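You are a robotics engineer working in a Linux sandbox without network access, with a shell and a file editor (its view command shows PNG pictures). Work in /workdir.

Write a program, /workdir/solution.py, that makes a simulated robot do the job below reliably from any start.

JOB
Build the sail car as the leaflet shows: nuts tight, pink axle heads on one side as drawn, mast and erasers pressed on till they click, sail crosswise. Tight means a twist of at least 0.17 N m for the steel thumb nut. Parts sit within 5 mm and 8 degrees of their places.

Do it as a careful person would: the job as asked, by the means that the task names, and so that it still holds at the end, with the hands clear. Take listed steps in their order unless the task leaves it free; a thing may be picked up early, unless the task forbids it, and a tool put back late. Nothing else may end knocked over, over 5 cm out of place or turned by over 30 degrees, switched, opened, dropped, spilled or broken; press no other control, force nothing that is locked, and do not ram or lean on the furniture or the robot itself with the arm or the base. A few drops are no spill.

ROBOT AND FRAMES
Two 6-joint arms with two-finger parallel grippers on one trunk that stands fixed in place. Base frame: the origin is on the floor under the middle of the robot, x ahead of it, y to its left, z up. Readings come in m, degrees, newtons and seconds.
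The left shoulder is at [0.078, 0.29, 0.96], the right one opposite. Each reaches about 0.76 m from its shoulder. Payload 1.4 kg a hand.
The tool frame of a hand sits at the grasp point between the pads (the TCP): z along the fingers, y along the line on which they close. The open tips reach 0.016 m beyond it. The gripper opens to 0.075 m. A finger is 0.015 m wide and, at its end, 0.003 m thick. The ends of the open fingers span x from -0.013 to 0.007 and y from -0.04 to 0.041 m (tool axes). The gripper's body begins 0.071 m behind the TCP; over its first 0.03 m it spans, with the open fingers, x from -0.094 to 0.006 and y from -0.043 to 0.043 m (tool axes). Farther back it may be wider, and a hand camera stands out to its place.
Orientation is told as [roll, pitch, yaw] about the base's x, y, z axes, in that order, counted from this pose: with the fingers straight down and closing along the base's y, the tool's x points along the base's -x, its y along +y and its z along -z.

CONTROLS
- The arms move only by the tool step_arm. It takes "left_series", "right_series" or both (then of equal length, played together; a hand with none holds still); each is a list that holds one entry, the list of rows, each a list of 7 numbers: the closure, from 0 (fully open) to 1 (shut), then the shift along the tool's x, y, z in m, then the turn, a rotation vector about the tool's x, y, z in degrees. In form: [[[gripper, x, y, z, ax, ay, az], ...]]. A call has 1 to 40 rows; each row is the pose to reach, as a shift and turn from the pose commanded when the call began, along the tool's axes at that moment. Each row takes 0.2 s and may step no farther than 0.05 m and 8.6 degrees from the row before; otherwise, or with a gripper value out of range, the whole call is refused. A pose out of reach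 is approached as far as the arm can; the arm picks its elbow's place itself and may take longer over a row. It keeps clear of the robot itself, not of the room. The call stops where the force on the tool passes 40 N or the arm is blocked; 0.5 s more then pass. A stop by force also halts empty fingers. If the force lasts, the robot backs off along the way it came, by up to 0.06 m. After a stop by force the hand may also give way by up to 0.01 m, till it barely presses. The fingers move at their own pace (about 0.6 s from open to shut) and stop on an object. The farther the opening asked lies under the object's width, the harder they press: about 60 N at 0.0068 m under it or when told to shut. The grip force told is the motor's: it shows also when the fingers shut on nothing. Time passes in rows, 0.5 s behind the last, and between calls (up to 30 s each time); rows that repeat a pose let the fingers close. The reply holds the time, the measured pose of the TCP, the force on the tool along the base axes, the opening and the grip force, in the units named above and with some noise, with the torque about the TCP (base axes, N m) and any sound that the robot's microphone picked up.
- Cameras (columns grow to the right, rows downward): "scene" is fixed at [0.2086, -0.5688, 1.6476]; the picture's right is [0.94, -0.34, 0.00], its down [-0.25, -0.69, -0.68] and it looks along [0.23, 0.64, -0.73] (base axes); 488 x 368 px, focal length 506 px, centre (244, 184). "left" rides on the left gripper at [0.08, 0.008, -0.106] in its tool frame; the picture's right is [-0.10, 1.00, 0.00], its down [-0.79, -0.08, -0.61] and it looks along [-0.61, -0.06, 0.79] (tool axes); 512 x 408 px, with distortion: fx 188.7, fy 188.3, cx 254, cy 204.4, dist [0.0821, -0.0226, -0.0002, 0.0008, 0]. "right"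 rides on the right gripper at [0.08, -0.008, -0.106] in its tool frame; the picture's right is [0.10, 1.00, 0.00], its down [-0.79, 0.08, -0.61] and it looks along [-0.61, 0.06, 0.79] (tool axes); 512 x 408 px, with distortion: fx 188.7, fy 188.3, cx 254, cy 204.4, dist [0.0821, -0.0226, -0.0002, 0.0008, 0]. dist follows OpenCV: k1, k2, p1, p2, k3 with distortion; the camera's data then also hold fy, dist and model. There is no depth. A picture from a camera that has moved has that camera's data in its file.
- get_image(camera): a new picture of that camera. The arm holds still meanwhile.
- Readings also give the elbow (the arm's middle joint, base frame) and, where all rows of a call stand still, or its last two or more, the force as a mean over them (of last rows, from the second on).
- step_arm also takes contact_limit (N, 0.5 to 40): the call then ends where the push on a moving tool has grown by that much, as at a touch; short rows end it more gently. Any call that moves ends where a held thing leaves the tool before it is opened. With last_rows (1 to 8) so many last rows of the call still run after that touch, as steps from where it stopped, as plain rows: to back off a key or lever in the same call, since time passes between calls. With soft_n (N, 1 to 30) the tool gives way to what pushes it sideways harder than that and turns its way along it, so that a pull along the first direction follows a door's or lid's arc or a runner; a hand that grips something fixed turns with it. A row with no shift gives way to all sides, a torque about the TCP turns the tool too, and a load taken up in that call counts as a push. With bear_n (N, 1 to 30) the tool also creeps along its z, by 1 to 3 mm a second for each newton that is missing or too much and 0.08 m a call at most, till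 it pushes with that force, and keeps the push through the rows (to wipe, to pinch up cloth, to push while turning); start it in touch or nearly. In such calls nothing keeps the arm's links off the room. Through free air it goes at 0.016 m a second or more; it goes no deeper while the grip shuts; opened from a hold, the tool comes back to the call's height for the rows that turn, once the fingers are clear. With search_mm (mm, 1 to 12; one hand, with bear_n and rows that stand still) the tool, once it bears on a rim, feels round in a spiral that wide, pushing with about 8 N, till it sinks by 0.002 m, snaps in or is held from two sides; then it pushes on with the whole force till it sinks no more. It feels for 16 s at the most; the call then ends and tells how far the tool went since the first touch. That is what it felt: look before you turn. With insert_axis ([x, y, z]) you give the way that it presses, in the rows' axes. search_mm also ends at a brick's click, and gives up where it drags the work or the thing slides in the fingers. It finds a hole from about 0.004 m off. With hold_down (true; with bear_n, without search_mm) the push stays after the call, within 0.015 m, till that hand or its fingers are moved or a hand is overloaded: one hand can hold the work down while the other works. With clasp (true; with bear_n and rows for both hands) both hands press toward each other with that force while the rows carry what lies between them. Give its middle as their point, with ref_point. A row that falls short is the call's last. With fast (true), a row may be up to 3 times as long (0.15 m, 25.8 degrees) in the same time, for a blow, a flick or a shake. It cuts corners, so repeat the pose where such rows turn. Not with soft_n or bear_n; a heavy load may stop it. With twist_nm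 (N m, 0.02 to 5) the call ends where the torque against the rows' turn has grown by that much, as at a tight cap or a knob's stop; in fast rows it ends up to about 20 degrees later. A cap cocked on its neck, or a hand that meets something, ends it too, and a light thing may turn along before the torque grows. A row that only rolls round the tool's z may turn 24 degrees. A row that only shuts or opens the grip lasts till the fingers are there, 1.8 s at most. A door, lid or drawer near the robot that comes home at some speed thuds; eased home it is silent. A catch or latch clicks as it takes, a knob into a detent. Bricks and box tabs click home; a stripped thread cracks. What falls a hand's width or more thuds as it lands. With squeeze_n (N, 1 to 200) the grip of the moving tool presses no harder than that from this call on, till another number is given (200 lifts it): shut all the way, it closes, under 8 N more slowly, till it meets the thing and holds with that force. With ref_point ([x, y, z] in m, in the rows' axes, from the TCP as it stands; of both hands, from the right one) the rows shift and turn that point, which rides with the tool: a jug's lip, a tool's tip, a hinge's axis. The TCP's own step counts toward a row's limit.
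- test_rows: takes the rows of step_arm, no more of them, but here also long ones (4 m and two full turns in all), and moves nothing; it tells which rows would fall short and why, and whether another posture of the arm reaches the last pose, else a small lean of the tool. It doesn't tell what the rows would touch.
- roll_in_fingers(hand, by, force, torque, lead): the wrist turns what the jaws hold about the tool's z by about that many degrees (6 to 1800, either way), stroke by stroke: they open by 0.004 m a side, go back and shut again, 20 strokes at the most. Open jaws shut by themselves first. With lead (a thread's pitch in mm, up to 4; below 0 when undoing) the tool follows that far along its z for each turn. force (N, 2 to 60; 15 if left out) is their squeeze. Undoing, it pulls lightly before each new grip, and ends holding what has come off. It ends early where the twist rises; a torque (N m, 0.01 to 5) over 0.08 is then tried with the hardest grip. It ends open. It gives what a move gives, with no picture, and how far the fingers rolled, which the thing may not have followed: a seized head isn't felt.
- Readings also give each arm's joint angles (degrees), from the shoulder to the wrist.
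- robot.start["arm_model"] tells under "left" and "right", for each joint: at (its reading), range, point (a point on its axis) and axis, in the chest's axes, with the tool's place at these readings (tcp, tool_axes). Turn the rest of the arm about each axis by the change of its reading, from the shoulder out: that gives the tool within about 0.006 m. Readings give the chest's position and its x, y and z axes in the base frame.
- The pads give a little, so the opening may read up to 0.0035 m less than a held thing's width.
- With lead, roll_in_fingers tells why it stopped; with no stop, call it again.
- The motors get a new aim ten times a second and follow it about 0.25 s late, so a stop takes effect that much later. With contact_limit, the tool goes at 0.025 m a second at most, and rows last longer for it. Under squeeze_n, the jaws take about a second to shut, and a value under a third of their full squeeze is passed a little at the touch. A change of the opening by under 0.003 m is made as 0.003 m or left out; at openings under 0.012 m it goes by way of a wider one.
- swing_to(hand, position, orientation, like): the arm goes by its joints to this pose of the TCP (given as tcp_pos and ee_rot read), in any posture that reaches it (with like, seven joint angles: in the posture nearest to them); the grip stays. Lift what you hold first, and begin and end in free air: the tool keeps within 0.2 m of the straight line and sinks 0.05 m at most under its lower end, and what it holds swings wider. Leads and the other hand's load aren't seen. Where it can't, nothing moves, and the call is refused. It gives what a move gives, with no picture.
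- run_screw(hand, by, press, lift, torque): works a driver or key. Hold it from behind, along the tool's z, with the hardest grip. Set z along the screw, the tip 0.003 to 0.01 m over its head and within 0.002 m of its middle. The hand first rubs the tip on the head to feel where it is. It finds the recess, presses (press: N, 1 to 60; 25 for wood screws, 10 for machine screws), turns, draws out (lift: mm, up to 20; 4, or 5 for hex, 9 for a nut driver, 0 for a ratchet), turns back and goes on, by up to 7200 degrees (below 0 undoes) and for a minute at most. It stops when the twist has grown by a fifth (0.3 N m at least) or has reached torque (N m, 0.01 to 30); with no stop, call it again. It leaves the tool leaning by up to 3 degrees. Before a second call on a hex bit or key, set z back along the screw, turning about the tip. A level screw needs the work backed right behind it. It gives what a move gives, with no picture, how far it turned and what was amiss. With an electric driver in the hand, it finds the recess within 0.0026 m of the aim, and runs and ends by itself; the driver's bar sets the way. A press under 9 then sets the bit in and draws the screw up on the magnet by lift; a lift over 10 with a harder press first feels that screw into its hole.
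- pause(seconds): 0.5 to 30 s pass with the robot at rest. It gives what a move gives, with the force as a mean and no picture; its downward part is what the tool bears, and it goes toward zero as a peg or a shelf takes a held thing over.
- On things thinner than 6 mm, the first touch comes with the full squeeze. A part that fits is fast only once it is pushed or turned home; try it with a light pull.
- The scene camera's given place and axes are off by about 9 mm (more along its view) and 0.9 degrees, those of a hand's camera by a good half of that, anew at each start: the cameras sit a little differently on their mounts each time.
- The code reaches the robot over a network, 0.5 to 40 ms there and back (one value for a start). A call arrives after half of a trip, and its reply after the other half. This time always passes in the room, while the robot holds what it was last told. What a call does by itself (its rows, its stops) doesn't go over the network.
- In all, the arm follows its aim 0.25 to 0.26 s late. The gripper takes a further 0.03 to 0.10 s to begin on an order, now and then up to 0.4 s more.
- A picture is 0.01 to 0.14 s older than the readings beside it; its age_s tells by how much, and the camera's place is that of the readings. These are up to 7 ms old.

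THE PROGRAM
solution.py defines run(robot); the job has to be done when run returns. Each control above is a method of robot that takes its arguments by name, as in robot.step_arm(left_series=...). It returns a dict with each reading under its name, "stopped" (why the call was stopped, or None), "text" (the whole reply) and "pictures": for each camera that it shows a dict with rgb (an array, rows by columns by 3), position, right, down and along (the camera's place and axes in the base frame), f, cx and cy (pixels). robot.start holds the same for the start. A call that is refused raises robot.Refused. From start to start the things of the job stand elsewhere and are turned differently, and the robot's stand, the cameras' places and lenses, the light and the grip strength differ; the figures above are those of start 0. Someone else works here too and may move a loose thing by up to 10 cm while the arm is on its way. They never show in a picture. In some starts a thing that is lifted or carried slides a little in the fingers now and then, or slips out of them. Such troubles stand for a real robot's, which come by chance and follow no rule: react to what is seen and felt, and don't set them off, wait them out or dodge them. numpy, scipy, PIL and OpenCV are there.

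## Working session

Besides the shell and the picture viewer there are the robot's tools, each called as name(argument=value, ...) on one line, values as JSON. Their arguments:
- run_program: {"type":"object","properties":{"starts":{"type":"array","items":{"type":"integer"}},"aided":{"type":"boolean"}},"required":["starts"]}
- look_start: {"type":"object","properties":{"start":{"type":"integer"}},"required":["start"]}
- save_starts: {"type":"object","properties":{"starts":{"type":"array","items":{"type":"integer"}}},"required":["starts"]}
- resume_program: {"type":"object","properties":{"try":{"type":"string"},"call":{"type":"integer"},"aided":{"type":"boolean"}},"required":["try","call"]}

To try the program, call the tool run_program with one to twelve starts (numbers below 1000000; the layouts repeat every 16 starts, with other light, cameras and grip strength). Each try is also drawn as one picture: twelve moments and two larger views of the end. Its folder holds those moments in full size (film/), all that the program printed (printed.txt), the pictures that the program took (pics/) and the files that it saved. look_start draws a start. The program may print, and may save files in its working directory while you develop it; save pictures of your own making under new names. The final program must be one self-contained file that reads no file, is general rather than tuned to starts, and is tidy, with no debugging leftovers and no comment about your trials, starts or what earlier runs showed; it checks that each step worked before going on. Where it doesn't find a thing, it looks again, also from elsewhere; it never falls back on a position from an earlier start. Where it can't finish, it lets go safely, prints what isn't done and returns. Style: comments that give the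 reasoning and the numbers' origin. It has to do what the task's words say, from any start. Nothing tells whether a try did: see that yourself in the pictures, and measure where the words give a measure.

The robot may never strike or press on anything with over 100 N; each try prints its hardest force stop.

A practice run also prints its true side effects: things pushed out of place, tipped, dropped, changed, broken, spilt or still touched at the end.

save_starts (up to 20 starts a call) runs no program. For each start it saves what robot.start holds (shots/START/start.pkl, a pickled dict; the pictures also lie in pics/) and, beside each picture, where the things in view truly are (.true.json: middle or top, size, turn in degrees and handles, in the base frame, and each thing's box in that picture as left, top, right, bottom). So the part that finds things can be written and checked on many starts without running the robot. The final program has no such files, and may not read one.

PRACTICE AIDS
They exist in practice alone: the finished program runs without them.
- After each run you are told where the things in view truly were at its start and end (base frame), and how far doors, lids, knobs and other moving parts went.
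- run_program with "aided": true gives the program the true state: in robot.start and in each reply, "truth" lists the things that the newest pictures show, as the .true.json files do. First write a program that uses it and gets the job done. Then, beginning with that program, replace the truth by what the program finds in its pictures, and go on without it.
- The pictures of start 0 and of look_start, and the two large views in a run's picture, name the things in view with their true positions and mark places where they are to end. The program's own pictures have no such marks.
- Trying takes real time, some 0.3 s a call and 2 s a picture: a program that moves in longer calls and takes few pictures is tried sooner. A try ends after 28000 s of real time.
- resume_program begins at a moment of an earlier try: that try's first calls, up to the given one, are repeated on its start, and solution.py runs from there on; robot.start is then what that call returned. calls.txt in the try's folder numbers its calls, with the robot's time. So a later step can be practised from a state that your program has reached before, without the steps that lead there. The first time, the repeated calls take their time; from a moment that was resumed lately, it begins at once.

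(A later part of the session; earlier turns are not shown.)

View /workdir/runs/002_start10/pics/000_scene.png

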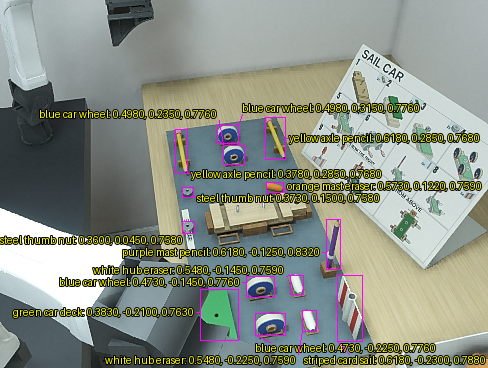

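```bash
cd /workdir; cat > tmp/tab.py <<'E'
import json, numpy as np, pickle
for s in range(16):
    T={}
    for c in ['scene','left','right']:
        for t in json.load(open(f'shots/{s}/pics/000_{c}.true.json'))['things']:
            T[(t['name'],tuple(t['centre']))]=t
    ch=[t for t in T.values() if 'purple' in t['name']][0]
    b=np.array(ch['centre'])-[0.12,-0.17,0]
    d=pickle.load(open(f'shots/{s}/start.pkl','rb'))
    print('start',s,'board',b.round(3),ch['yaw'],'L',d['left_tcp_pos'],'R',d['right_tcp_pos'], 'scene',d['pictures']['scene']['position'],d['pictures']['scene']['f'], len(T), d['pictures']['left']['f'],d['pictures']['right']['f'])
    for k in sorted(T):
        t=T[k]
        p=(np.array(t['centre'][:2])-b[:2])
        if s in(4,10) or any(x in t['name'] for x in ['nut','orange']) or not any(x in t['name'] for x in ['axle','wheel','deck','sail','hub','mast','chassis']):
            print('   %-22s %7.3f %7.3f %6.3f yaw %5.0f tilt %3d'%(t['name'],p[0],p[1],t['centre'][2],t['yaw'],t['tilt']))
E
python3 tmp/tab.py
```

```text
start 0 board [0.498 0.095 0.832] -90.0 L [0.3012, 0.1426, 0.9855] R [0.2788, -0.4364, 0.9821] scene [ 0.2086 -0.5688  1.6476] 505.5 16 188.7 188.7
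   orange mast eraser      -0.015  -0.075  0.759 yaw   169 tilt  90
   steel thumb nut         -0.159  -0.038  0.752 yaw   176 tilt  54
   steel thumb nut         -0.141   0.023  0.758 yaw   -87 tilt   0
start 1 board [0.498 0.045 0.832] -90.0 L [0.3152, 0.1087, 0.9852] R [0.2681, -0.4603, 0.9828] scene [ 0.3319 -0.6791  1.5919] 505.5 16 188.7 188.7
   orange mast eraser       0.040   0.075  0.759 yaw   -24 tilt  90
   steel thumb nut         -0.125   0.105  0.758 yaw    90 tilt   0
   steel thumb nut         -0.123   0.060  0.758 yaw   -62 tilt   0
start 2 board [0.498 0.095 0.832] -90.0 L [0.301, 0.1467, 1.0197] R [0.2806, -0.4373, 0.984] scene [ 0.2567 -0.513   1.6915] 442.3 16 188.7 188.7
   orange mast eraser       0.053  -0.079  0.759 yaw    65 tilt  90
   steel thumb nut         -0.160  -0.079  0.750 yaw   -29 tilt  32
   steel thumb nut         -0.138  -0.032  0.758 yaw   178 tilt   0
start 3 board [0.498 0.095 0.832] -90.0 L [0.35, 0.2479, 0.9845] R [0.2787, -0.4365, 0.9809] scene [-0.3041 -0.7581  1.7202] 505.5 16 188.7 188.7
   orange mast eraser       0.050  -0.112  0.759 yaw   -29 tilt  90
   steel thumb nut         -0.129  -0.000  0.758 yaw  -169 tilt   0
   steel thumb nut         -0.121   0.059  0.758 yaw    43 tilt   0
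start 4 board [ 0.498 -0.005  0.832] -90.0 L [0.2741, 0.4483, 0.9835] R [0.2494, -0.4782, 0.9837] scene [ 0.163  -0.5316  1.6686] 464.0 14 188.7 188.7
   blue car wheel          -0.025  -0.270  0.776 yaw     0 tilt  90
   blue car wheel          -0.025  -0.190  0.776 yaw     0 tilt  90
   blue car wheel           0.000   0.190  0.776 yaw     0 tilt  90
   blue car wheel           0.000   0.270  0.776 yaw     0 tilt  90
   green car deck          -0.115  -0.255  0.763 yaw     0 tilt   0
   orange mast eraser      -0.079  -0.078  0.759 yaw   159 tilt  90
   purple mast pencil       0.120  -0.170  0.832 yaw   -90 tilt   0
   steel thumb nut         -0.125  -0.115  0.758 yaw    90 tilt   0
   steel thumb nut         -0.120   0.039  0.758 yaw    76 tilt   0
   striped card sail        0.120  -0.275  0.788 yaw   -90 tilt   0
   white hub eraser         0.050  -0.270  0.759 yaw    90 tilt  90
   white hub eraser         0.050  -0.190  0.759 yaw    90 tilt  90
   yellow axle pencil      -0.120   0.240  0.768 yaw   -12 tilt  90
   yellow axle pencil       0.120   0.240  0.768 yaw   -12 tilt  90
start 5 board [0.448 0.045 0.832] -90.0 L [0.3032, 0.1371, 0.9848] R [0.2678, -0.4566, 1.0204] scene [0.0333 0.1781 2.1495] 505.5 16 188.7 188.7
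   orange mast eraser      -0.087  -0.073  0.759 yaw     3 tilt  90
   steel thumb nut         -0.159   0.097  0.751 yaw  -139 tilt  49
   steel thumb nut         -0.145  -0.116  0.758 yaw   -99 tilt   0
start 6 board [0.448 0.095 0.832] -90.0 L [0.3245, 0.2242, 0.9846] R [0.2805, -0.4312, 0.9821] scene [-0.771  -1.3836  2.1858] 505.5 16 188.7 188.7
   orange mast eraser       0.075   0.120  0.759 yaw    20 tilt  90
   steel thumb nut         -0.159  -0.031  0.749 yaw   180 tilt  30
   steel thumb nut         -0.131   0.033  0.758 yaw   128 tilt   0
start 7 board [0.498 0.045 0.832] -90.0 L [0.3111, 0.1202, 0.9852] R [0.2672, -0.4573, 1.0243] scene [0.2679 0.0243 1.8399] 390.6 16 188.7 188.7
   orange mast eraser      -0.048  -0.086  0.759 yaw   162 tilt  90
   steel thumb nut         -0.129   0.023  0.758 yaw    -1 tilt   0
   steel thumb nut         -0.124  -0.035  0.758 yaw   -46 tilt   0
start 8 board [ 0.448 -0.005  0.832] -90.0 L [0.3142, 0.1119, 0.985] R [0.2498, -0.4809, 1.0259] scene [0.2567 0.2057 1.82  ] 420.8 16 188.7 188.7
   orange mast eraser       0.098   0.079  0.759 yaw   158 tilt  90
   steel thumb nut         -0.145   0.082  0.758 yaw   132 tilt   0
   steel thumb nut         -0.125  -0.115  0.758 yaw    90 tilt   0
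start 9 board [0.498 0.045 0.832] -90.0 L [0.3125, 0.1167, 0.985] R [0.267, -0.4602, 0.9847] scene [ 0.2109 -0.7419  1.9658] 505.5 16 188.7 188.7
   orange mast eraser       0.145  -0.067  0.759 yaw   156 tilt  90
   steel thumb nut         -0.137   0.084  0.758 yaw   -85 tilt   0
   steel thumb nut         -0.125  -0.035  0.758 yaw   128 tilt   0
start 10 board [0.498 0.045 0.832] -90.0 L [0.2584, 0.4713, 1.0077] R [0.2666, -0.4599, 1.0134] scene [ 0.3368 -0.6718  1.5942] 503.5 14 188.7 188.7
   blue car wheel          -0.025  -0.270  0.776 yaw     0 tilt  90
   blue car wheel          -0.025  -0.190  0.776 yaw     0 tilt  90
   blue car wheel           0.000   0.190  0.776 yaw     0 tilt  90
   blue car wheel           0.000   0.270  0.776 yaw     0 tilt  90
   green car deck          -0.115  -0.255  0.763 yaw     0 tilt   0
   orange mast eraser       0.075   0.077  0.759 yaw   -32 tilt  90
   purple mast pencil       0.120  -0.170  0.832 yaw   -90 tilt   0
   steel thumb nut         -0.138  -0.000  0.758 yaw  -147 tilt   0
   steel thumb nut         -0.125   0.105  0.758 yaw    90 tilt   0
   striped card sail        0.120  -0.275  0.788 yaw   -90 tilt   0
   white hub eraser         0.050  -0.270  0.759 yaw    90 tilt  90
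   white hub eraser         0.050  -0.190  0.759 yaw    90 tilt  90
   yellow axle pencil      -0.120   0.240  0.768 yaw   -12 tilt  90
   yellow axle pencil       0.120   0.240  0.768 yaw   -12 tilt  90
start 11 board [ 0.498 -0.005  0.832] -90.0 L [0.2738, 0.4483, 0.9838] R [0.2488, -0.4776, 0.9833] scene [ 0.1147 -0.4951  1.6867] 330.2 14 188.7 188.7
   orange mast eraser       0.023  -0.066  0.759 yaw    -7 tilt  90
   steel thumb nut         -0.136   0.025  0.758 yaw  -104 tilt   0
   steel thumb nut         -0.125  -0.115  0.758 yaw    90 tilt   0
start 12 board [0.498 0.095 0.832] -90.0 L [0.2917, 0.1629, 1.025] R [0.2818, -0.4382, 0.9832] scene [ 0.0655 -0.5295  1.6336] 359.3 16 188.7 188.7
   orange mast eraser       0.084  -0.148  0.759 yaw    90 tilt  90
   steel thumb nut         -0.141  -0.073  0.758 yaw   -78 tilt   0
   steel thumb nut         -0.121   0.028  0.758 yaw  -107 tilt   0
start 13 board [0.448 0.095 0.832] -90.0 L [0.328, 0.2226, 1.0292] R [0.2836, -0.4351, 1.0185] scene [-0.4933 -0.841   2.1163] 505.5 16 188.7 188.7
   orange mast eraser       0.163  -0.027  0.754 yaw    14 tilt  70
   steel thumb nut         -0.181   0.024  0.747 yaw  -119 tilt 180
   steel thumb nut         -0.147  -0.073  0.758 yaw  -169 tilt   0
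start 14 board [0.448 0.145 0.832] -90.0 L [0.3019, 0.2539, 1.0198] R [0.294, -0.4105, 0.9814] scene [ 0.2794 -0.2693  1.8117] 367.7 16 188.7 188.7
   orange mast eraser      -0.115  -0.004  0.759 yaw   121 tilt  90
   steel thumb nut         -0.159   0.031  0.751 yaw   -90 tilt  48
   steel thumb nut         -0.123  -0.060  0.758 yaw     7 tilt   0
start 15 board [0.448 0.095 0.832] -90.0 L [0.2987, 0.1507, 1.0075] R [0.2818, -0.4322, 0.9842] scene [-0.0565 -0.3204  2.1169] 505.5 16 188.7 188.7
   orange mast eraser       0.115   0.059  0.759 yaw    73 tilt  90
   steel thumb nut         -0.132   0.051  0.758 yaw   -75 tilt   0
   steel thumb nut         -0.131  -0.014  0.758 yaw  -175 tilt   0
```

```bash
cd /workdir; mkdir -p dev; cat > dev/base.py <<'E'
import time, pickle, os, sys
import numpy as np, cv2
from scipy.spatial.transform import Rotation as Rot
np.set_printoptions(precision=4, suppress=True, linewidth=160)
DOWN = np.diag([-1.0, 1.0, -1.0])
def rpy(r, p, y): return Rot.from_euler('xyz', [r, p, y], degrees=True).as_matrix() @ DOWN
def to_rpy(R): return Rot.from_matrix(R @ DOWN).as_euler('xyz', degrees=True)
LOG = []
class Rec:
    def __init__(s, robot): s.r = robot; s.start = robot.start; s.Refused = robot.Refused; LOG.append(('start', {}, robot.start))
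    def __getattr__(s, n):
        f = getattr(s.r, n)
        def g(**k):
            o = f(**k); LOG.append((n, k, o)); return o
        return g
def dump(): pickle.dump(LOG, open('log.pkl', 'wb'))
class Arm:
    def __init__(s, robot, side):
        s.robot, s.side = robot, side; s.take(robot.start); s.g = 0.0
        s.cp, s.cR = s.p.copy(), s.R.copy()
    def take(s, o):
        s.o = o
        s.p = np.array(o[s.side + '_tcp_pos']); s.R = rpy(*o[s.side + '_ee_rot']); s.f = np.array(o[s.side + '_force'])
        s.q = np.array(o[s.side + '_joint angles']); s.gap = o[s.side + '_finger_gap']
    def go(s, p, R=None, g=None, step=0.04, hold=1, **k):
        if R is None: R = s.cR
        if g is not None: s.g = g
        d = s.cR.T @ (np.array(p) - s.cp); w = Rot.from_matrix(s.cR.T @ R).as_rotvec(degrees=True)
        n = int(max(1, np.ceil(np.linalg.norm(d) / step), np.ceil(np.linalg.norm(w) / 7)))
        rows = [[s.g, *(d * t), *(w * t)] for t in np.minimum(np.arange(1, n + 1 + hold) / n, 1)]
        o = s.robot.step_arm(**{s.side + '_series': [[list(map(float, r)) for r in rows]]}, **k)
        s.cp, s.cR = np.array(p, float), R; s.take(o)
        print(s.side, 'cmd', s.cp, to_rpy(R).round(1), 'got', s.p, to_rpy(s.R).round(1), 'f', s.f, 'q', s.q, 'gap', s.gap, o['stopped'])
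        return o
    def look(s): return s.robot.get_image(camera=s.side)
E
cat > dev/e1.py <<'E'
def run(robot):
    robot = Rec(robot)
    try:
        print(os.getcwd(), os.listdir('.'), sys.version, os.cpu_count())
        L = Arm(robot, 'left'); R = Arm(robot, 'right')
        o = L.go([0.40, 0.14, 1.0], rpy(0, 0, 0)); print(o['text']); print(o.keys(), o['pictures'].keys())
        o = L.look(); print(o['text']); print(o.keys())
        for y in (0.22, 0.12, 0.02):
            L.go([0.62, y, 1.0], rpy(0, -45, 0)); L.look()
        for y in (0.02, 0.12, 0.22):
            L.go([0.68, y, 1.03], rpy(0, -60, 0)); L.look()
        L.go([0.5, 0.2, 1.0], rpy(0, 0, 0))
        for p in ([0.5, 0.33, 0.88], [0.6, 0.33, 0.88], [0.42, 0.33, 0.88], [0.42, 0.1, 0.88], [0.52, 0.1, 0.88], [0.62, 0.1, 0.88]):
            L.go(p, rpy(0, 0, 0)); L.look()
        L.go([0.4, 0.3, 1.0], rpy(0, 0, 0))
        R.go([0.42, -0.16, 1.0], rpy(0, 0, 0))
        for p in ([0.42, -0.16, 0.88], [0.52, -0.16, 0.88], [0.6, -0.2, 0.9]):
            R.go(p, rpy(0, 0, 0)); R.look()
        R.go([0.4, -0.3, 1.0], rpy(0, 0, 0))
        robot.get_image(camera='scene')
    finally:
        dump()
E
cat dev/base.py dev/e1.py > solution.py
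```

```text
(no output)
```

run_program(starts=[0], aided=true)

```text
start 0: the program ran to its end; ended at 28 s after 37 calls; force stops 0; side effects: none; picture: runs/003_start0/film.png
truly, at the start (base frame, m): yellow axle pencil middle [0.378, 0.335, 0.768], turned -13.0 degrees; blue car wheel middle [0.498, 0.285, 0.776], turned 0.0 degrees; blue car wheel middle [0.473, -0.095, 0.776], turned 0.0 degrees; yellow axle pencil middle [0.618, 0.335, 0.768], turned -13.0 degrees; blue car wheel middle [0.498, 0.365, 0.776], turned 0.0 degrees; blue car wheel middle [0.473, -0.175, 0.776], turned 0.0 degrees; green car deck middle [0.383, -0.16, 0.763], turned 0.0 degrees; striped card sail middle [0.618, -0.18, 0.788], turned -90.0 degrees; white hub eraser middle [0.548, -0.095, 0.759], turned 90.0 degrees; white hub eraser middle [0.548, -0.175, 0.759], turned 90.0 degrees; steel thumb nut middle [0.357, 0.118, 0.758], turned -87.0 degrees; steel thumb nut middle [0.339, 0.057, 0.752], turned 176.0 degrees; purple mast pencil middle [0.618, -0.075, 0.832], turned -90.0 degrees; orange mast eraser middle [0.483, 0.02, 0.759], turned 169.0 degrees; car chassis middle [0.515, 0.095, 0.784], turned -90.0 degrees; sail car kit board middle [0.498, 0.095, 0.759], turned -90.0 degrees
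truly, at the end (base frame, m): yellow axle pencil middle [0.378, 0.335, 0.768], turned -13.0 degrees; blue car wheel middle [0.498, 0.285, 0.776], turned 0.0 degrees; blue car wheel middle [0.473, -0.095, 0.776], turned 0.0 degrees; yellow axle pencil middle [0.618, 0.335, 0.768], turned -13.0 degrees; blue car wheel middle [0.498, 0.365, 0.776], turned 0.0 degrees; blue car wheel middle [0.473, -0.175, 0.776], turned 0.0 degrees; green car deck middle [0.383, -0.16, 0.763], turned 0.0 degrees; striped card sail middle [0.618, -0.18, 0.788], turned -90.0 degrees; white hub eraser middle [0.548, -0.095, 0.759], turned 90.0 degrees; white hub eraser middle [0.548, -0.175, 0.759], turned 90.0 degrees; steel thumb nut middle [0.357, 0.118, 0.758], turned -87.0 degrees; steel thumb nut middle [0.339, 0.057, 0.752], turned 176.0 degrees; purple mast pencil middle [0.618, -0.075, 0.832], turned -90.0 degrees; orange mast eraser middle [0.483, 0.02, 0.759], turned 169.0 degrees; car chassis middle [0.515, 0.095, 0.784], turned -90.0 degrees; sail car leaflet middle [0.818, 0.005, 0.873], turned -91.0 degrees
0.   0.] got [0.6646 0.0911 1.024 ] [  2.  -56.5  -0.6] f [-5.8  3.  -5. ] q [ 23.5  69.2   0.    0.2  56.8 111.   13.3] gap 0.075 stopped in row 4 (left hand): the arm was blocked; the commanded pose is now the measured one
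left cmd [0.5 0.2 1. ] [0. 0. 0.] got [0.6532 0.0931 1.0185] [  2.4 -52.6  -0.8] f [ 2.3 -1.   2.6] q [ 23.5  63.6   0.   10.4  56.2 110.3  14.5] gap 0.075 None
left cmd [0.5  0.33 0.88] [0. 0. 0.] got [0.6917 0.1434 1.0193] [  0.2 -56.2   1.2] f [-2.2 -0.5  3.5] q [ 17.1  63.3   0.   14.   48.  105.3  10.4] gap 0.075 None
left cmd [0.6  0.33 0.88] [0. 0. 0.] got [0.6891 0.1441 1.0057] [  1.3 -54.2   0.3] f [-2.   0.5  0.9] q [ 17.1  63.9   0.   14.8  48.7 105.3  10.4] gap 0.075 None
left cmd [0.42 0.33 0.88] [0. 0. 0.] got [0.6761 0.1459 0.9522] [  4.  -47.1  -1.5] f [-4.1  1.3 -2.7] q [ 17.3  74.9   0.    0.4  59.5 105.4  11. ] gap 0.075 stopped in row 6 (left hand): the arm was blocked; the commanded pose is now the measured one
left cmd [0.42 0.1  0.88] [0. 0. 0.] got [0.6779 0.1272 0.9603] [  3.2 -48.7  -1.2] f [-0.7 -0.4  0.1] q [ 19.   68.3   0.   13.   52.1 106.5  12.2] gap 0.075 None
left cmd [0.52 0.1  0.88] [0. 0. 0.] got [0.6755 0.1285 0.9485] [  3.9 -47.2  -1.7] f [-1.   1.  -1.9] q [ 19.   70.5   0.   10.5  54.  106.4  12.1] gap 0.075 None
left cmd [0.62 0.1  0.88] [0. 0. 0.] got [0.6775 0.1285 0.9557] [  3.5 -48.1  -1.4] f [ 1.1 -0.2 -3.1] q [ 18.9  68.5   0.   13.4  52.1 106.4  12.1] gap 0.075 None
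left cmd [0.4 0.3 1. ] [0. 0. 0.] got [0.6615 0.1397 0.9441] [  5.2 -44.   -2.2] f [-6.2  2.  -3.4] q [ 18.4  74.9   0.    0.2  63.1 106.4  12.1] gap 0.075 stopped in row 10 (left hand): the arm was blocked; the commanded pose is now the measured one
right cmd [ 0.42 -0.16  1.  ] [0. 0. 0.] got [ 0.4043 -0.1897  0.9976] [ 0.3 -0.6  0.3] f [-2.8 -0.8 -0.8] q [15.8 30.5  0.  61.6 87.2 89.8 15.5] gap 0.075 None
right cmd [ 0.42 -0.16  0.88] [0. 0. 0.] got [ 0.4044 -0.1896  0.8777] [ 0.3 -0.4  0.1] f [6.1 2.6 0.5] q [15.8 31.7  0.  87.3 60.6 89.8 15.6] gap 0.075 None
right cmd [ 0.52 -0.16  0.88] [0. 0. 0.] got [ 0.5057 -0.1858  0.8794] [ 0.3 -0.7 -0. ] f [-3.9 -1.6  0.1] q [13.1 60.3  0.  36.8 82.2 89.9 13.1] gap 0.075 None
right cmd [ 0.6 -0.2  0.9] [0. 0. 0.] got [ 0.5171 -0.1916  0.8821] [ 0.3 -1.   0. ] f [3.5 1.2 0.5] q [12.2 67.2  0.  22.6 89.1 89.9 12.2] gap 0.075 None
right cmd [ 0.4 -0.3  1. ] [0. 0. 0.] got [ 0.3161 -0.2949  0.9801] [-0.1 -0.6 -0.2] f [1.7 0.  0.7] q [ 1.   5.6  0.  98.6 75.2 90.2  1.2] gap 0.075 None
```

```bash
cd /workdir; ls runs/003_start0 runs/003_start0/*/; cat runs/003_start0/printed.txt; cat runs/003_start0/calls.txt | head -20
```

```text
runs/003_start0:
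calls.txt
film
film.png
log.pkl
pics
printed.txt
solution.py

runs/003_start0/film/:
00_0s.png
01_6s.png
02_6s.png
03_11s.png
04_16s.png
05_16s.png
06_23s.png
07_23s.png
08_28s.png
09_28s.png
10_28s.png
11_28s.png

runs/003_start0/pics/:
000_left.json
000_left.png
000_right.json
000_right.png
000_scene.json
000_scene.png
002_left.json
002_left.png
004_left.json
004_left.png
006_left.json
006_left.png
009_left.json
009_left.png
011_left.json
011_left.png
013_left.json
013_left.png
015_left.json
015_left.png
019_left.json
019_left.png
021_left.json
021_left.png
023_left.json
023_left.png
025_left.json
025_left.png
028_left.json
028_left.png
030_left.json
030_left.png
035_right.json
035_right.png
037_right.json
037_right.png
039_right.json
039_right.png
042_scene.json
042_scene.png
/workdir/runs/003_start0 ['.link', 'solution.py', 'printed.txt', 'pics'] 3.13.15 (main, Aug  5 2026, 12:25:43) [GCC 15.3.0] 2
left cmd [0.4  0.14 1.  ] [0. 0. 0.] got [0.3859 0.1386 0.9988] [-0.5 -0.7  0. ] f [ 2.7 -1.9  1.6] q [23.5 30.3  0.  61.6 87.2 89.8 23.5] gap 0.075 None
time_s: 1.1
left_tcp_pos: [0.3859, 0.1386, 0.9988]
left_ee_rot: [-0.5, -0.7, 0.0]
left_force: [2.7, -1.9, 1.6]
left_ft_torque: [0.06, -0.01, 0.03]
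left_finger_gap: 0.075
left_grasp_force: 0.0
left_joint angles: [23.5, 30.3, 0.0, 61.6, 87.2, 89.8, 23.5]
left_elbow: [0.1999, 0.2391, 1.1883]
left hand out of reach, approached as far as the arm can: row 3 (row 3: joint 4 at its end (1 is at the shoulder); short by 0.017 m and 0.0 degrees)
right_tcp_pos: [0.2786, -0.4366, 0.9821]
right_ee_rot: [-1.0, 0.3, -0.2]
right_force: [-0.9, -0.2, -0.1]
right_ft_torque: [-0.02, -0.02, 0.02]
right_finger_gap: 0.075
right_grasp_force: 0.0
right_joint angles: [-26.9, 5.0, 0.0, 98.9, 75.9, 91.0, -26.7]
right_elbow: [0.0981, -0.3189, 1.223]
left joints allow a turn about the tool's z of: [150.0, -90.0]
chest position: [0.0, -0.0, 0.9601]
chest axes: [[1.0, 0.0, 0.0], [0.0, 1.0, 0.0], [0.0, 0.0, 1.0]]
dict_keys(['stopped', 'text', 'time_s', 'left_tcp_pos', 'left_ee_rot', 'left_force', 'left_ft_torque', 'left_finger_gap', 'left_grasp_force', 'left_joint angles', 'left_elbow', 'left hand out of reach, approached as far as the arm can', 'right_tcp_pos', 'right_ee_rot', 'right_force', 'right_ft_torque', 'right_finger_gap', 'right_grasp_force', 'right_joint angles', 'right_elbow', "left joints allow a turn about the tool's z of", 'chest position', 'chest axes', 'truth', 'pictures']) dict_keys([])
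taken
dict_keys(['stopped', 'text', 'taken', 'truth', 'pictures'])
left cmd [0.62 0.22 1.  ] [  0. -45.   0.] got [0.602  0.2182 1.0019] [ -0.7 -45.5   0.7] f [-0.8 -1.1 -0.2] q [10.1 31.3  0.  68.7 34.9 96.9  7.6] gap 0.075 None
left cmd [0.62 0.12 1.  ] [  0. -45.   0.] got [0.6013 0.1194 0.9996] [ -0.7 -45.4   0.4] f [ 0.2 -0.3  0.1] q [ 21.5  39.4   0.   55.8  41.3 104.7  15.7] gap 0.075 None
left cmd [0.62 0.02 1.  ] [  0. -45.   0.] got [0.6023 0.0348 0.9953] [ -0.7 -45.3   0.5] f [-3.3  2.   0.3] q [ 30.1  60.8   0.   17.1  60.9 110.6  22.5] gap 0.075 None
left cmd [0.68 0.02 1.03] [  0. -60.   0.] got [0.6602 0.0349 1.0109] [  0.9 -58.7  -1.2] f [-1.1  0.7 -2.6] q [ 28.9  66.3   0.   11.4  47.  114.3  15.4] gap 0.075 None
left cmd [0.68 0.12 1.03] [  0. -60.   0.] got [0.6649 0.091  1.0268] [  1.7 -56.9  -0.3] f [-6.9  2.8 -4.8] q [ 23.5  69.2   0.   -0.2  56.7 110.9  13.3] gap 0.075 None
left cmd [0.68 0.22 1.03] [  0. -60.   0.] got [0.6646 0.0911 1.024 ] [  2.  -56.5  -0.6] f [-5.8  3.  -5. ] q [ 23.5  69.2   0.    0.2  56.8 111.   13.3] gap 0.075 stopped in row 4 (left hand): the arm was blocked; the commanded pose is now the measured one
left cmd [0.5 0.2 1. ] [0. 0. 0.] got [0.6532 0.0931 1.0185] [  2.4 -52.6  -0.8] f [ 2.3 -1.   2.6] q [ 23.5  63.6   0.   10.4  56.2 110.3  14.5] gap 0.075 None
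left cmd [0.5  0.33 0.88] [0. 0. 0.] got [0.6917 0.1434 1.0193] [  0.2 -56.2   1.2] f [-2.2 -0.5  3.5] q [ 17.1  63.3   0.   14.   48.  105.3  10.4] gap 0.075 None
left cmd [0.6  0.33 0.88] [0. 0. 0.] got [0.6891 0.1441 1.0057] [  1.3 -54.2   0.3] f [-2.   0.5  0.9] q [ 17.1  63.9   0.   14.8  48.7 105.3  10.4] gap 0.075 None
left cmd [0.42 0.33 0.88] [0. 0. 0.] got [0.6761 0.1459 0.9522] [  4.  -47.1  -1.5] f [-4.1  1.3 -2.7] q [ 17.3  74.9   0.    0.4  59.5 105.4  11. ] gap 0.075 stopped in row 6 (left hand): the arm was blocked; the commanded pose is now the measured one
left cmd [0.42 0.1  0.88] [0. 0. 0.] got [0.6779 0.1272 0.9603] [  3.2 -48.7  -1.2] f [-0.7 -0.4  0.1] q [ 19.   68.3   0.   13.   52.1 106.5  12.2] gap 0.075 None
left cmd [0.52 0.1  0.88] [0. 0. 0.] got [0.6755 0.1285 0.9485] [  3.9 -47.2  -1.7] f [-1.   1.  -1.9] q [ 19.   70.5   0.   10.5  54.  106.4  12.1] gap 0.075 None
left cmd [0.62 0.1  0.88] [0. 0. 0.] got [0.6775 0.1285 0.9557] [  3.5 -48.1  -1.4] f [ 1.1 -0.2 -3.1] q [ 18.9  68.5   0.   13.4  52.1 106.4  12.1] gap 0.075 None
left cmd [0.4 0.3 1. ] [0. 0. 0.] got [0.6615 0.1397 0.9441] [  5.2 -44.   -2.2] f [-6.2  2.  -3.4] q [ 18.4  74.9   0.    0.2  63.1 106.4  12.1] gap 0.075 stopped in row 10 (left hand): the arm was blocked; the commanded pose is now the measured one
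right cmd [ 0.42 -0.16  1.  ] [0. 0. 0.] got [ 0.4043 -0.1897  0.9976] [ 0.3 -0.6  0.3] f [-2.8 -0.8 -0.8] q [15.8 30.5  0.  61.6 87.2 89.8 15.5] gap 0.075 None
right cmd [ 0.42 -0.16  0.88] [0. 0. 0.] got [ 0.4044 -0.1896  0.8777] [ 0.3 -0.4  0.1] f [6.1 2.6 0.5] q [15.8 31.7  0.  87.3 60.6 89.8 15.6] gap 0.075 None
right cmd [ 0.52 -0.16  0.88] [0. 0. 0.] got [ 0.5057 -0.1858  0.8794] [ 0.3 -0.7 -0. ] f [-3.9 -1.6  0.1] q [13.1 60.3  0.  36.8 82.2 89.9 13.1] gap 0.075 None
right cmd [ 0.6 -0.2  0.9] [0. 0. 0.] got [ 0.5171 -0.1916  0.8821] [ 0.3 -1.   0. ] f [3.5 1.2 0.5] q [12.2 67.2  0.  22.6 89.1 89.9 12.2] gap 0.075 None
right cmd [ 0.4 -0.3  1. ] [0. 0. 0.] got [ 0.3161 -0.2949  0.9801] [-0.1 -0.6 -0.2] f [1.7 0.  0.7] q [ 1.   5.6  0.  98.6 75.2 90.2  1.2] gap 0.075 None
1 1.1 s step_arm
2 1.2 s get_image
3 3.3 s step_arm
4 3.3 s get_image
5 4.6 s step_arm
6 4.7 s get_image
7 5.8 s step_arm
8 5.8 s get_image
9 7.2 s step_arm
10 7.2 s get_image
11 8.5 s step_arm
12 8.5 s get_image
13 10.3 s step_arm
14 10.4 s get_image
15 11.1 s step_arm
16 12.2 s step_arm
17 12.2 s get_image
18 13.0 s step_arm
19 13.0 s get_image
20 15.3 s step_arm
```

View /workdir/runs/003_start0/film.png

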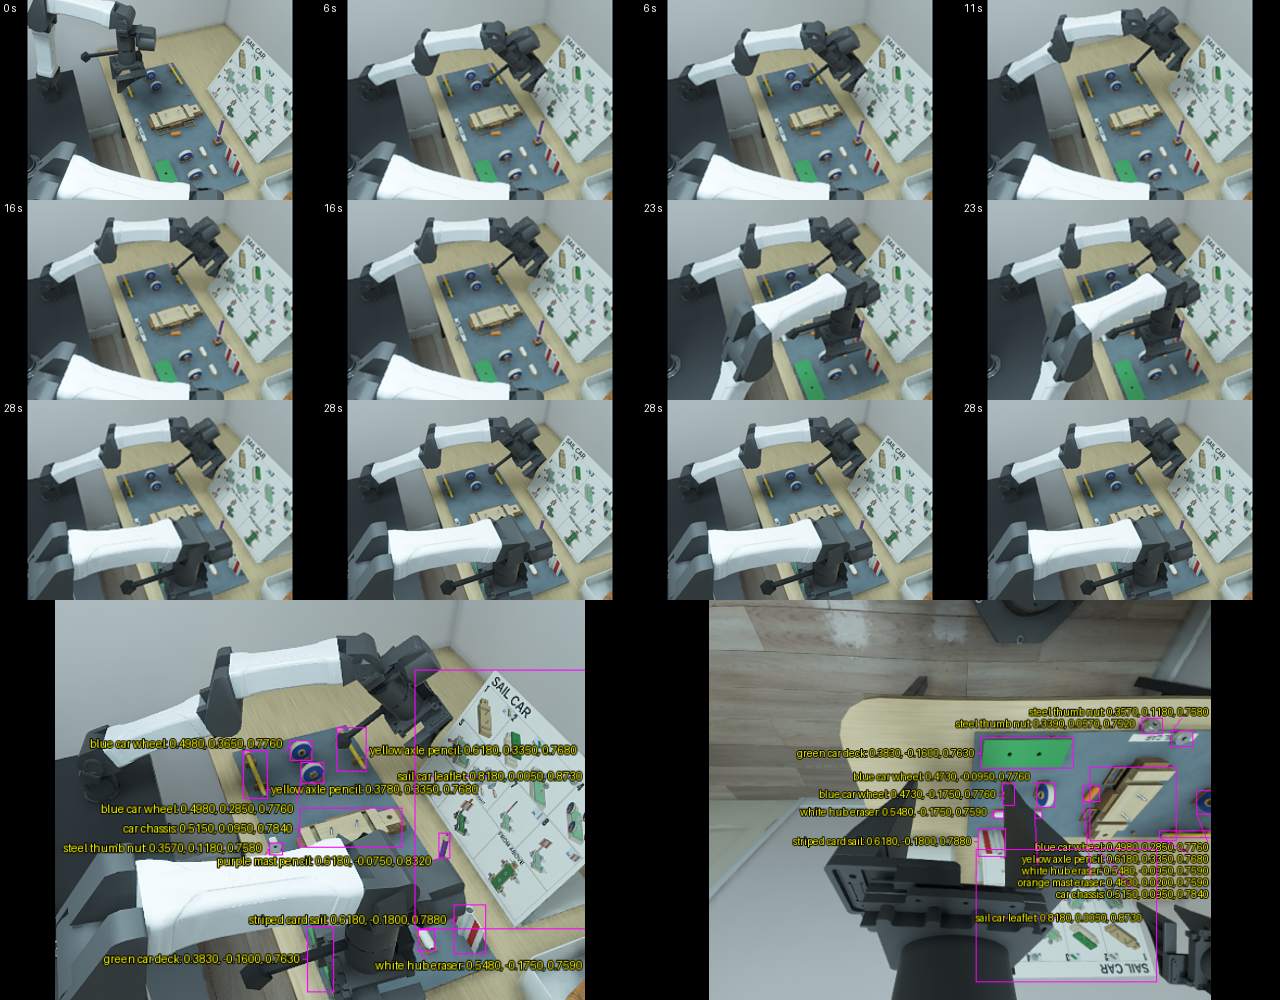

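```bash
cd /workdir; python3 -c "
from PIL import Image
import numpy as np, cv2
ims=[np.array(Image.open(f'runs/003_start0/pics/{n}_left.png').convert('RGB'))[::-1,::-1] for n in ['009','011','013','025']]
m=np.vstack([np.hstack(ims[:2]),np.hstack(ims[2:])])
Image.fromarray(cv2.resize(m,None,fx=1.8,fy=1.8,interpolation=cv2.INTER_CUBIC)).save('tmp/a.png')
"
```

```text
(no output)
```

View /workdir/tmp/a.png

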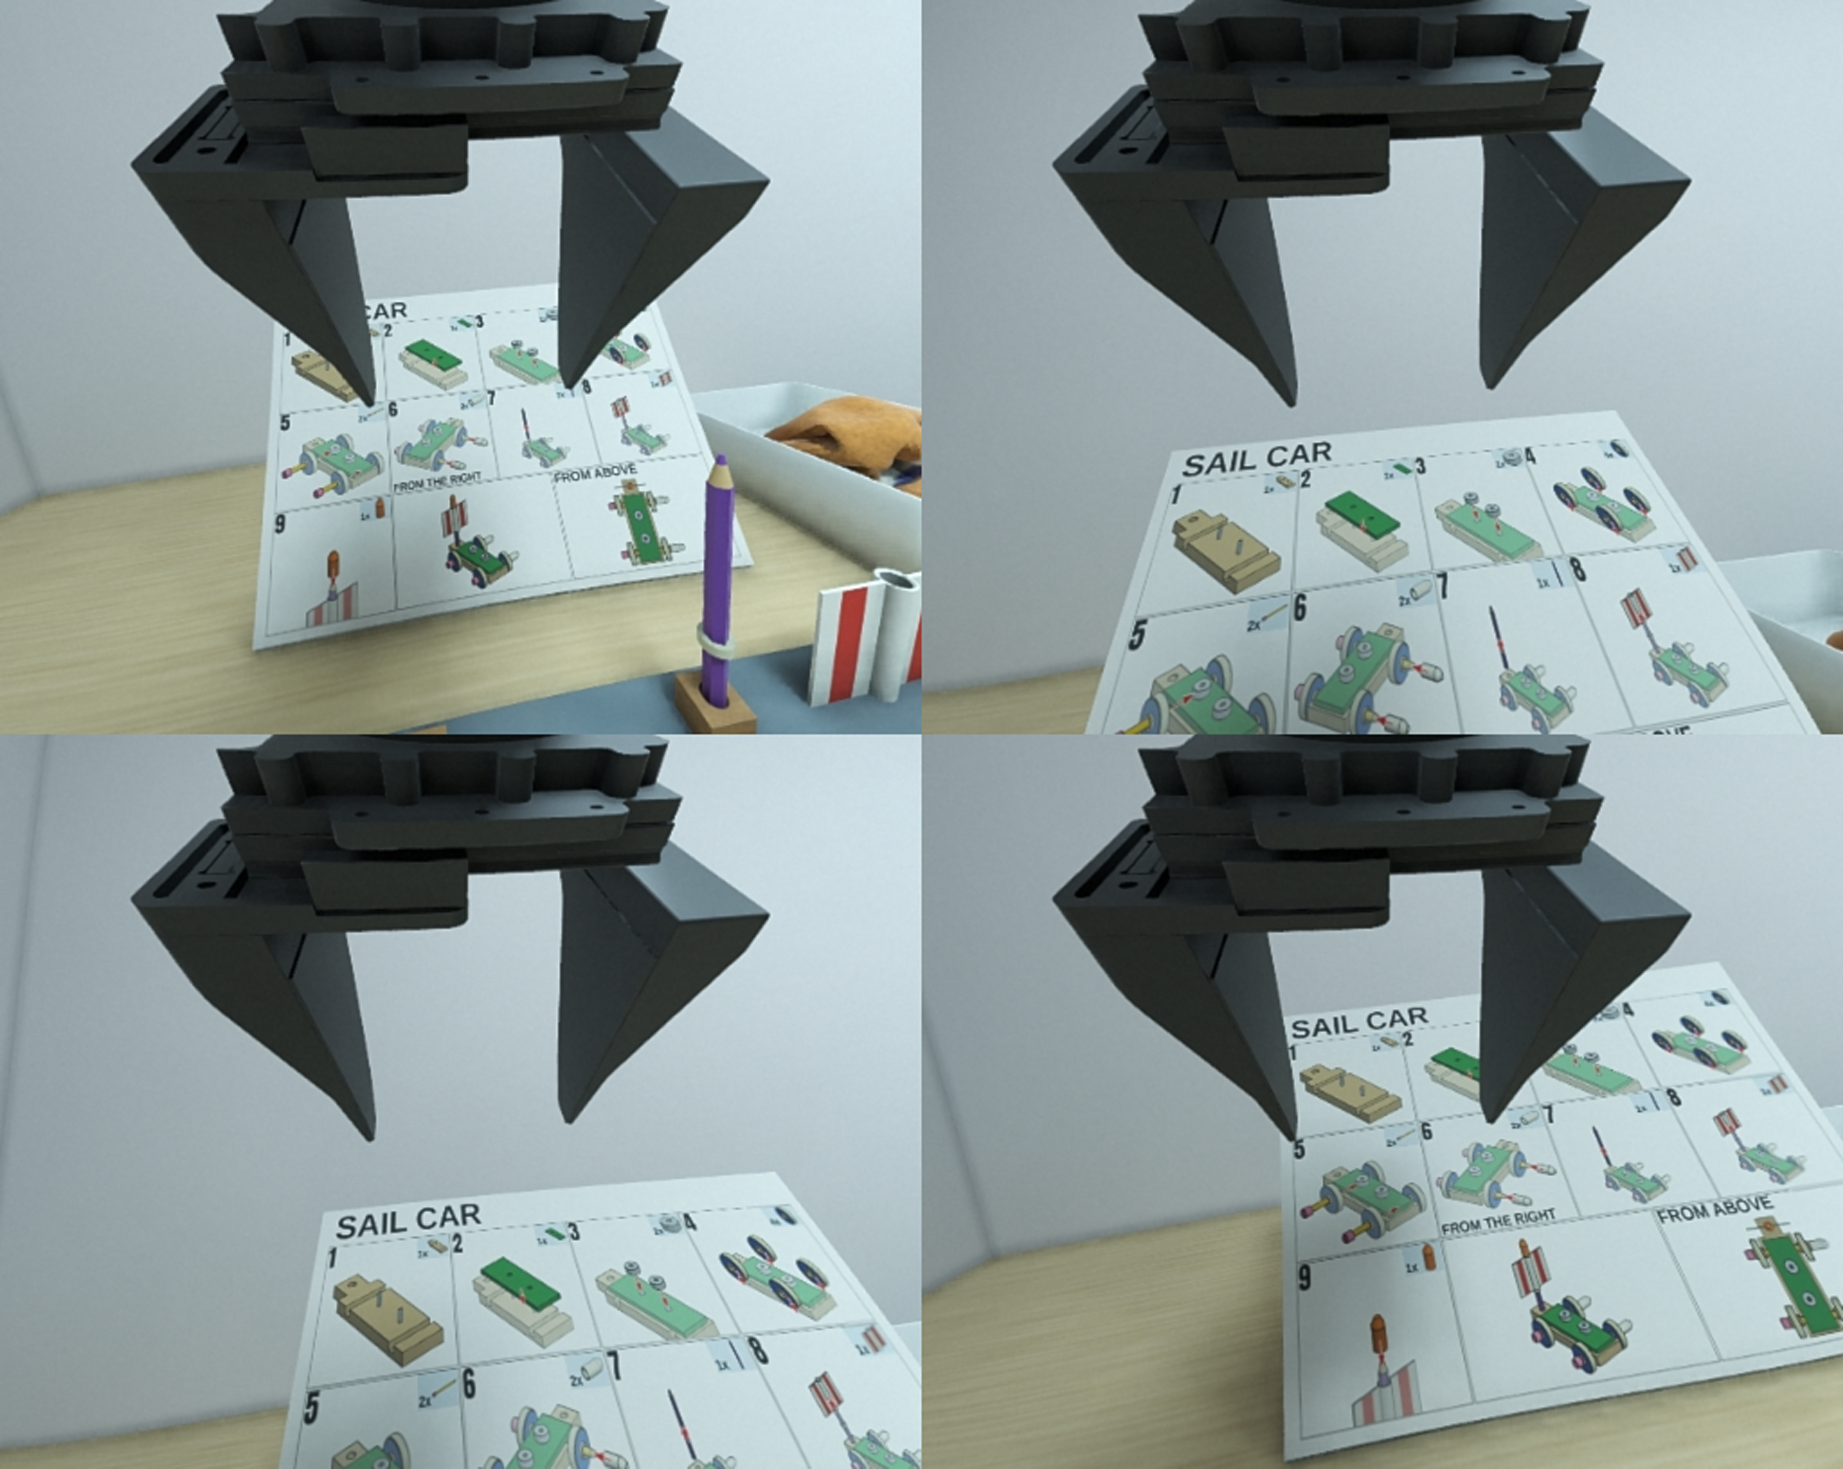

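```bash
cd /workdir
cat > dev/kin.py <<'E'
import numpy as np
from scipy.spatial.transform import Rotation as Rot
DOWN = np.diag([-1.0, 1.0, -1.0])
def rx(a): a=np.radians(a); c,s=np.cos(a),np.sin(a); return np.array([[1,0,0],[0,c,-s],[0,s,c]])
def ry(a): a=np.radians(a); c,s=np.cos(a),np.sin(a); return np.array([[c,0,s],[0,1,0],[-s,0,c]])
def rz(a): a=np.radians(a); c,s=np.cos(a),np.sin(a); return np.array([[c,-s,0],[s,c,0],[0,0,1]])
L1, L2, BEND, L4, L5, OFF = 0.264, 0.25224, 13.76, 0.074, 0.1665, 0.02
LO = np.array([-148, -88, 2, -88, 2, -118.]); HI = np.array([173, 118, 175, 88, 178, 118.])
def fk(q, sg):
    """sg=+1 left, -1 right"""
    A = rz(-sg*q[0]); p = np.array([0.06, sg*0.3, 0.96]) + A[:,0]*OFF
    p = p + L1*(A@ry(q[1]))[:,2] + L2*(A@ry(q[1]+q[2]-BEND))[:,2]
    B = A@ry(q[1]+q[2]+q[3]); p = p + L4*B[:,2]
    C = B@rx(-sg*(q[4]-90)); p = p + L5*C[:,2]
    return p, C@rz(-sg*q[5])
def ik(p, R, sg):
    w = np.array(p) - L5*R[:,2] - [0.06, sg*0.3, 0.96]
    az = np.degrees(np.arctan2(w[1], w[0])); M = rz(-az)@R
    z = M[:,2]; pit = np.degrees(np.arctan2(z[0], z[2])) % 360; a5 = -np.degrees(np.arcsin(z[1]))
    N = (ry(pit)@rx(a5)).T@M; a6 = np.degrees(np.arctan2(N[1,0], N[0,0]))
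    r = np.hypot(w[0], w[1]) - OFF - L4*np.sin(np.radians(pit)); h = w[2] - L4*np.cos(np.radians(pit))
    d = np.hypot(r, h); c = (d*d - L1*L1 - L2*L2)/(2*L1*L2)
    e = np.arccos(np.clip(c, -1, 1)); q2 = np.degrees(np.arctan2(r, h) - np.arctan2(L2*np.sin(e), L1+L2*np.cos(e))); q3 = np.degrees(e)+BEND
    return np.array([-sg*az, q2, q3, pit-q2-q3, 90-sg*a5, -sg*a6]), L1+L2-d
def ok(p, R, sg, m=2, s=0.004):
    q, slack = ik(p, R, sg)
    return slack > s and np.all(q > LO+m) and np.all(q < HI-m)
E
python3 - <<'E'
import pickle, numpy as np, sys
sys.path.insert(0,'dev')
from kin import *
np.set_printoptions(precision=4,suppress=True,linewidth=150)
log=pickle.load(open('runs/003_start0/log.pkl','rb'))
for n,k,o in log:
    if 'left_tcp_pos' in o:
        s='right' if 'right_series' in k else 'left'; sg=1 if s=='left' else -1
        q=np.delete(o[s+'_joint angles'],2); p,R=fk(q,sg)
        Rm=Rot.from_euler('xyz',o[s+'_ee_rot'],degrees=True).as_matrix()@DOWN
        qq,sl=ik(o[s+'_tcp_pos'],Rm,sg)
        print(s,((p-o[s+'_tcp_pos'])*1000).round(1),Rot.from_matrix(R@Rm.T).as_rotvec(degrees=True).round(2),(qq-q).round(2),round(sl,4),o['chest position'])
E
```

```text
left [44.2 -0.2 -0.4] [ 0.01 -0.07 -0.  ] [ 4.18 -8.32  9.34 -0.99 -0.02  4.19] 0.1394 [0.0, -0.0, 0.9601]
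left [44.2 -0.2  0.5] [-0.04 -0.05  0.  ] [  2.78 -10.42  15.22  -4.75   0.06   2.78] 0.0762 [0.0, -0.0, 0.9601]
left [30.9  0.1 31.3] [-0.06 -0.01 -0.06] [  0.76  -7.11  17.69 -10.48   0.63   0.55] 0.1002 [0.0, -0.0, 0.9601]
left [31.3  0.5 31.4] [-0.03 -0.04 -0.03] [  1.49  -8.18  20.21 -11.69   1.05   1.14] 0.0743 [0.0, -0.0, 0.9601]
left [31.1  0.5 30.6] [0.06 0.08 0.03] [  1.83 -17.99  40.49 -22.07   1.17   1.46] 0.0373 [0.0, -0.0, 0.9601]
left [22.9 -0.6 37.5] [-0.04 -0.04  0.04] [  1.13 -18.32  43.66 -25.01   0.9    0.67] 0.0332 [0.0, -0.0, 0.9601]
left [24.4  0.1 36.8] [-0.02 -0.05 -0.03] [  1.11 -26.21  59.14 -32.61   0.92   0.72] 0.0396 [0.0, -0.0, 0.9601]
left [24.6  0.4 36.6] [ 0.06 -0.01  0.1 ] [  1.1  -26.03  58.74 -32.47   0.77   0.69] 0.0396 [0.0, -0.0, 0.9601]
left [27.1  0.2 35.5] [ 0.01 -0.11  0.12] [  1.2  -20.81  47.41 -26.22   0.79   0.79] 0.0377 [0.0, -0.0, 0.9601]
left [24.6  0.7 36.1] [ 0.04  0.08 -0.04] [  0.88 -18.44  43.16 -24.66   0.74   0.56] 0.0366 [0.0, -0.0, 0.9601]
left [26.1  0.3 34.8] [ 0.05  0.08 -0.04] [  0.88 -18.32  42.63 -24.23   0.72   0.61] 0.037 [0.0, -0.0, 0.9601]
left [30.1 -0.9 31.5] [ 0.05  0.02 -0.08] [  0.91 -26.86  59.62 -32.6    0.67   0.75] 0.0415 [0.0, -0.0, 0.9601]
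left [29.3 -0.  33.1] [ 0.02 -0.01  0.11] [  1.01 -19.39  44.68 -25.09   0.64   0.67] 0.0374 [0.0, -0.0, 0.9601]
left [30.2 -1.1 31.9] [ 0.04  0.04 -0.05] [  0.96 -20.9   47.58 -26.51   0.7    0.77] 0.0381 [0.0, -0.0, 0.9601]
left [29.6 -0.4 32.6] [ 0.01 -0.01  0.04] [  1.   -19.24  44.28 -24.83   0.67   0.7 ] 0.0374 [0.0, -0.0, 0.9601]
left [32.  -0.9 31.4] [ 0.05 -0.1   0.12] [  0.99 -27.44  60.59 -32.86   0.52   0.74] 0.0428 [0.0, -0.0, 0.9601]
right [44.2  0.3  0.4] [ 0.08 -0.02  0.  ] [  1.91 -10.98  15.98  -4.96   0.09   1.91] 0.078 [0.0, -0.0, 0.9601]
right [44.   0.1  0.1] [0.   0.07 0.1 ] [ 1.9  -8.91 13.41 -4.57  0.03  2.  ] 0.1415 [0.0, -0.0, 0.9601]
right [43.9  0.   0.2] [-0.04  0.04 -0.  ] [  1.23 -15.45  28.32 -12.92  -0.02   1.23] 0.051 [0.0, -0.0, 0.9601]
right [44.   0.2  0.6] [ 0.03 -0.05 -0.  ] [  1.12 -19.99  37.77 -17.72   0.04   1.12] 0.0421 [0.0, -0.0, 0.9601]
right [44.4 -0.4  0.2] [-0.09 -0.   -0.  ] [ 0.22 -9.64  9.82 -0.18 -0.09  0.22] 0.1662 [0.0, -0.0, 0.9601]
```

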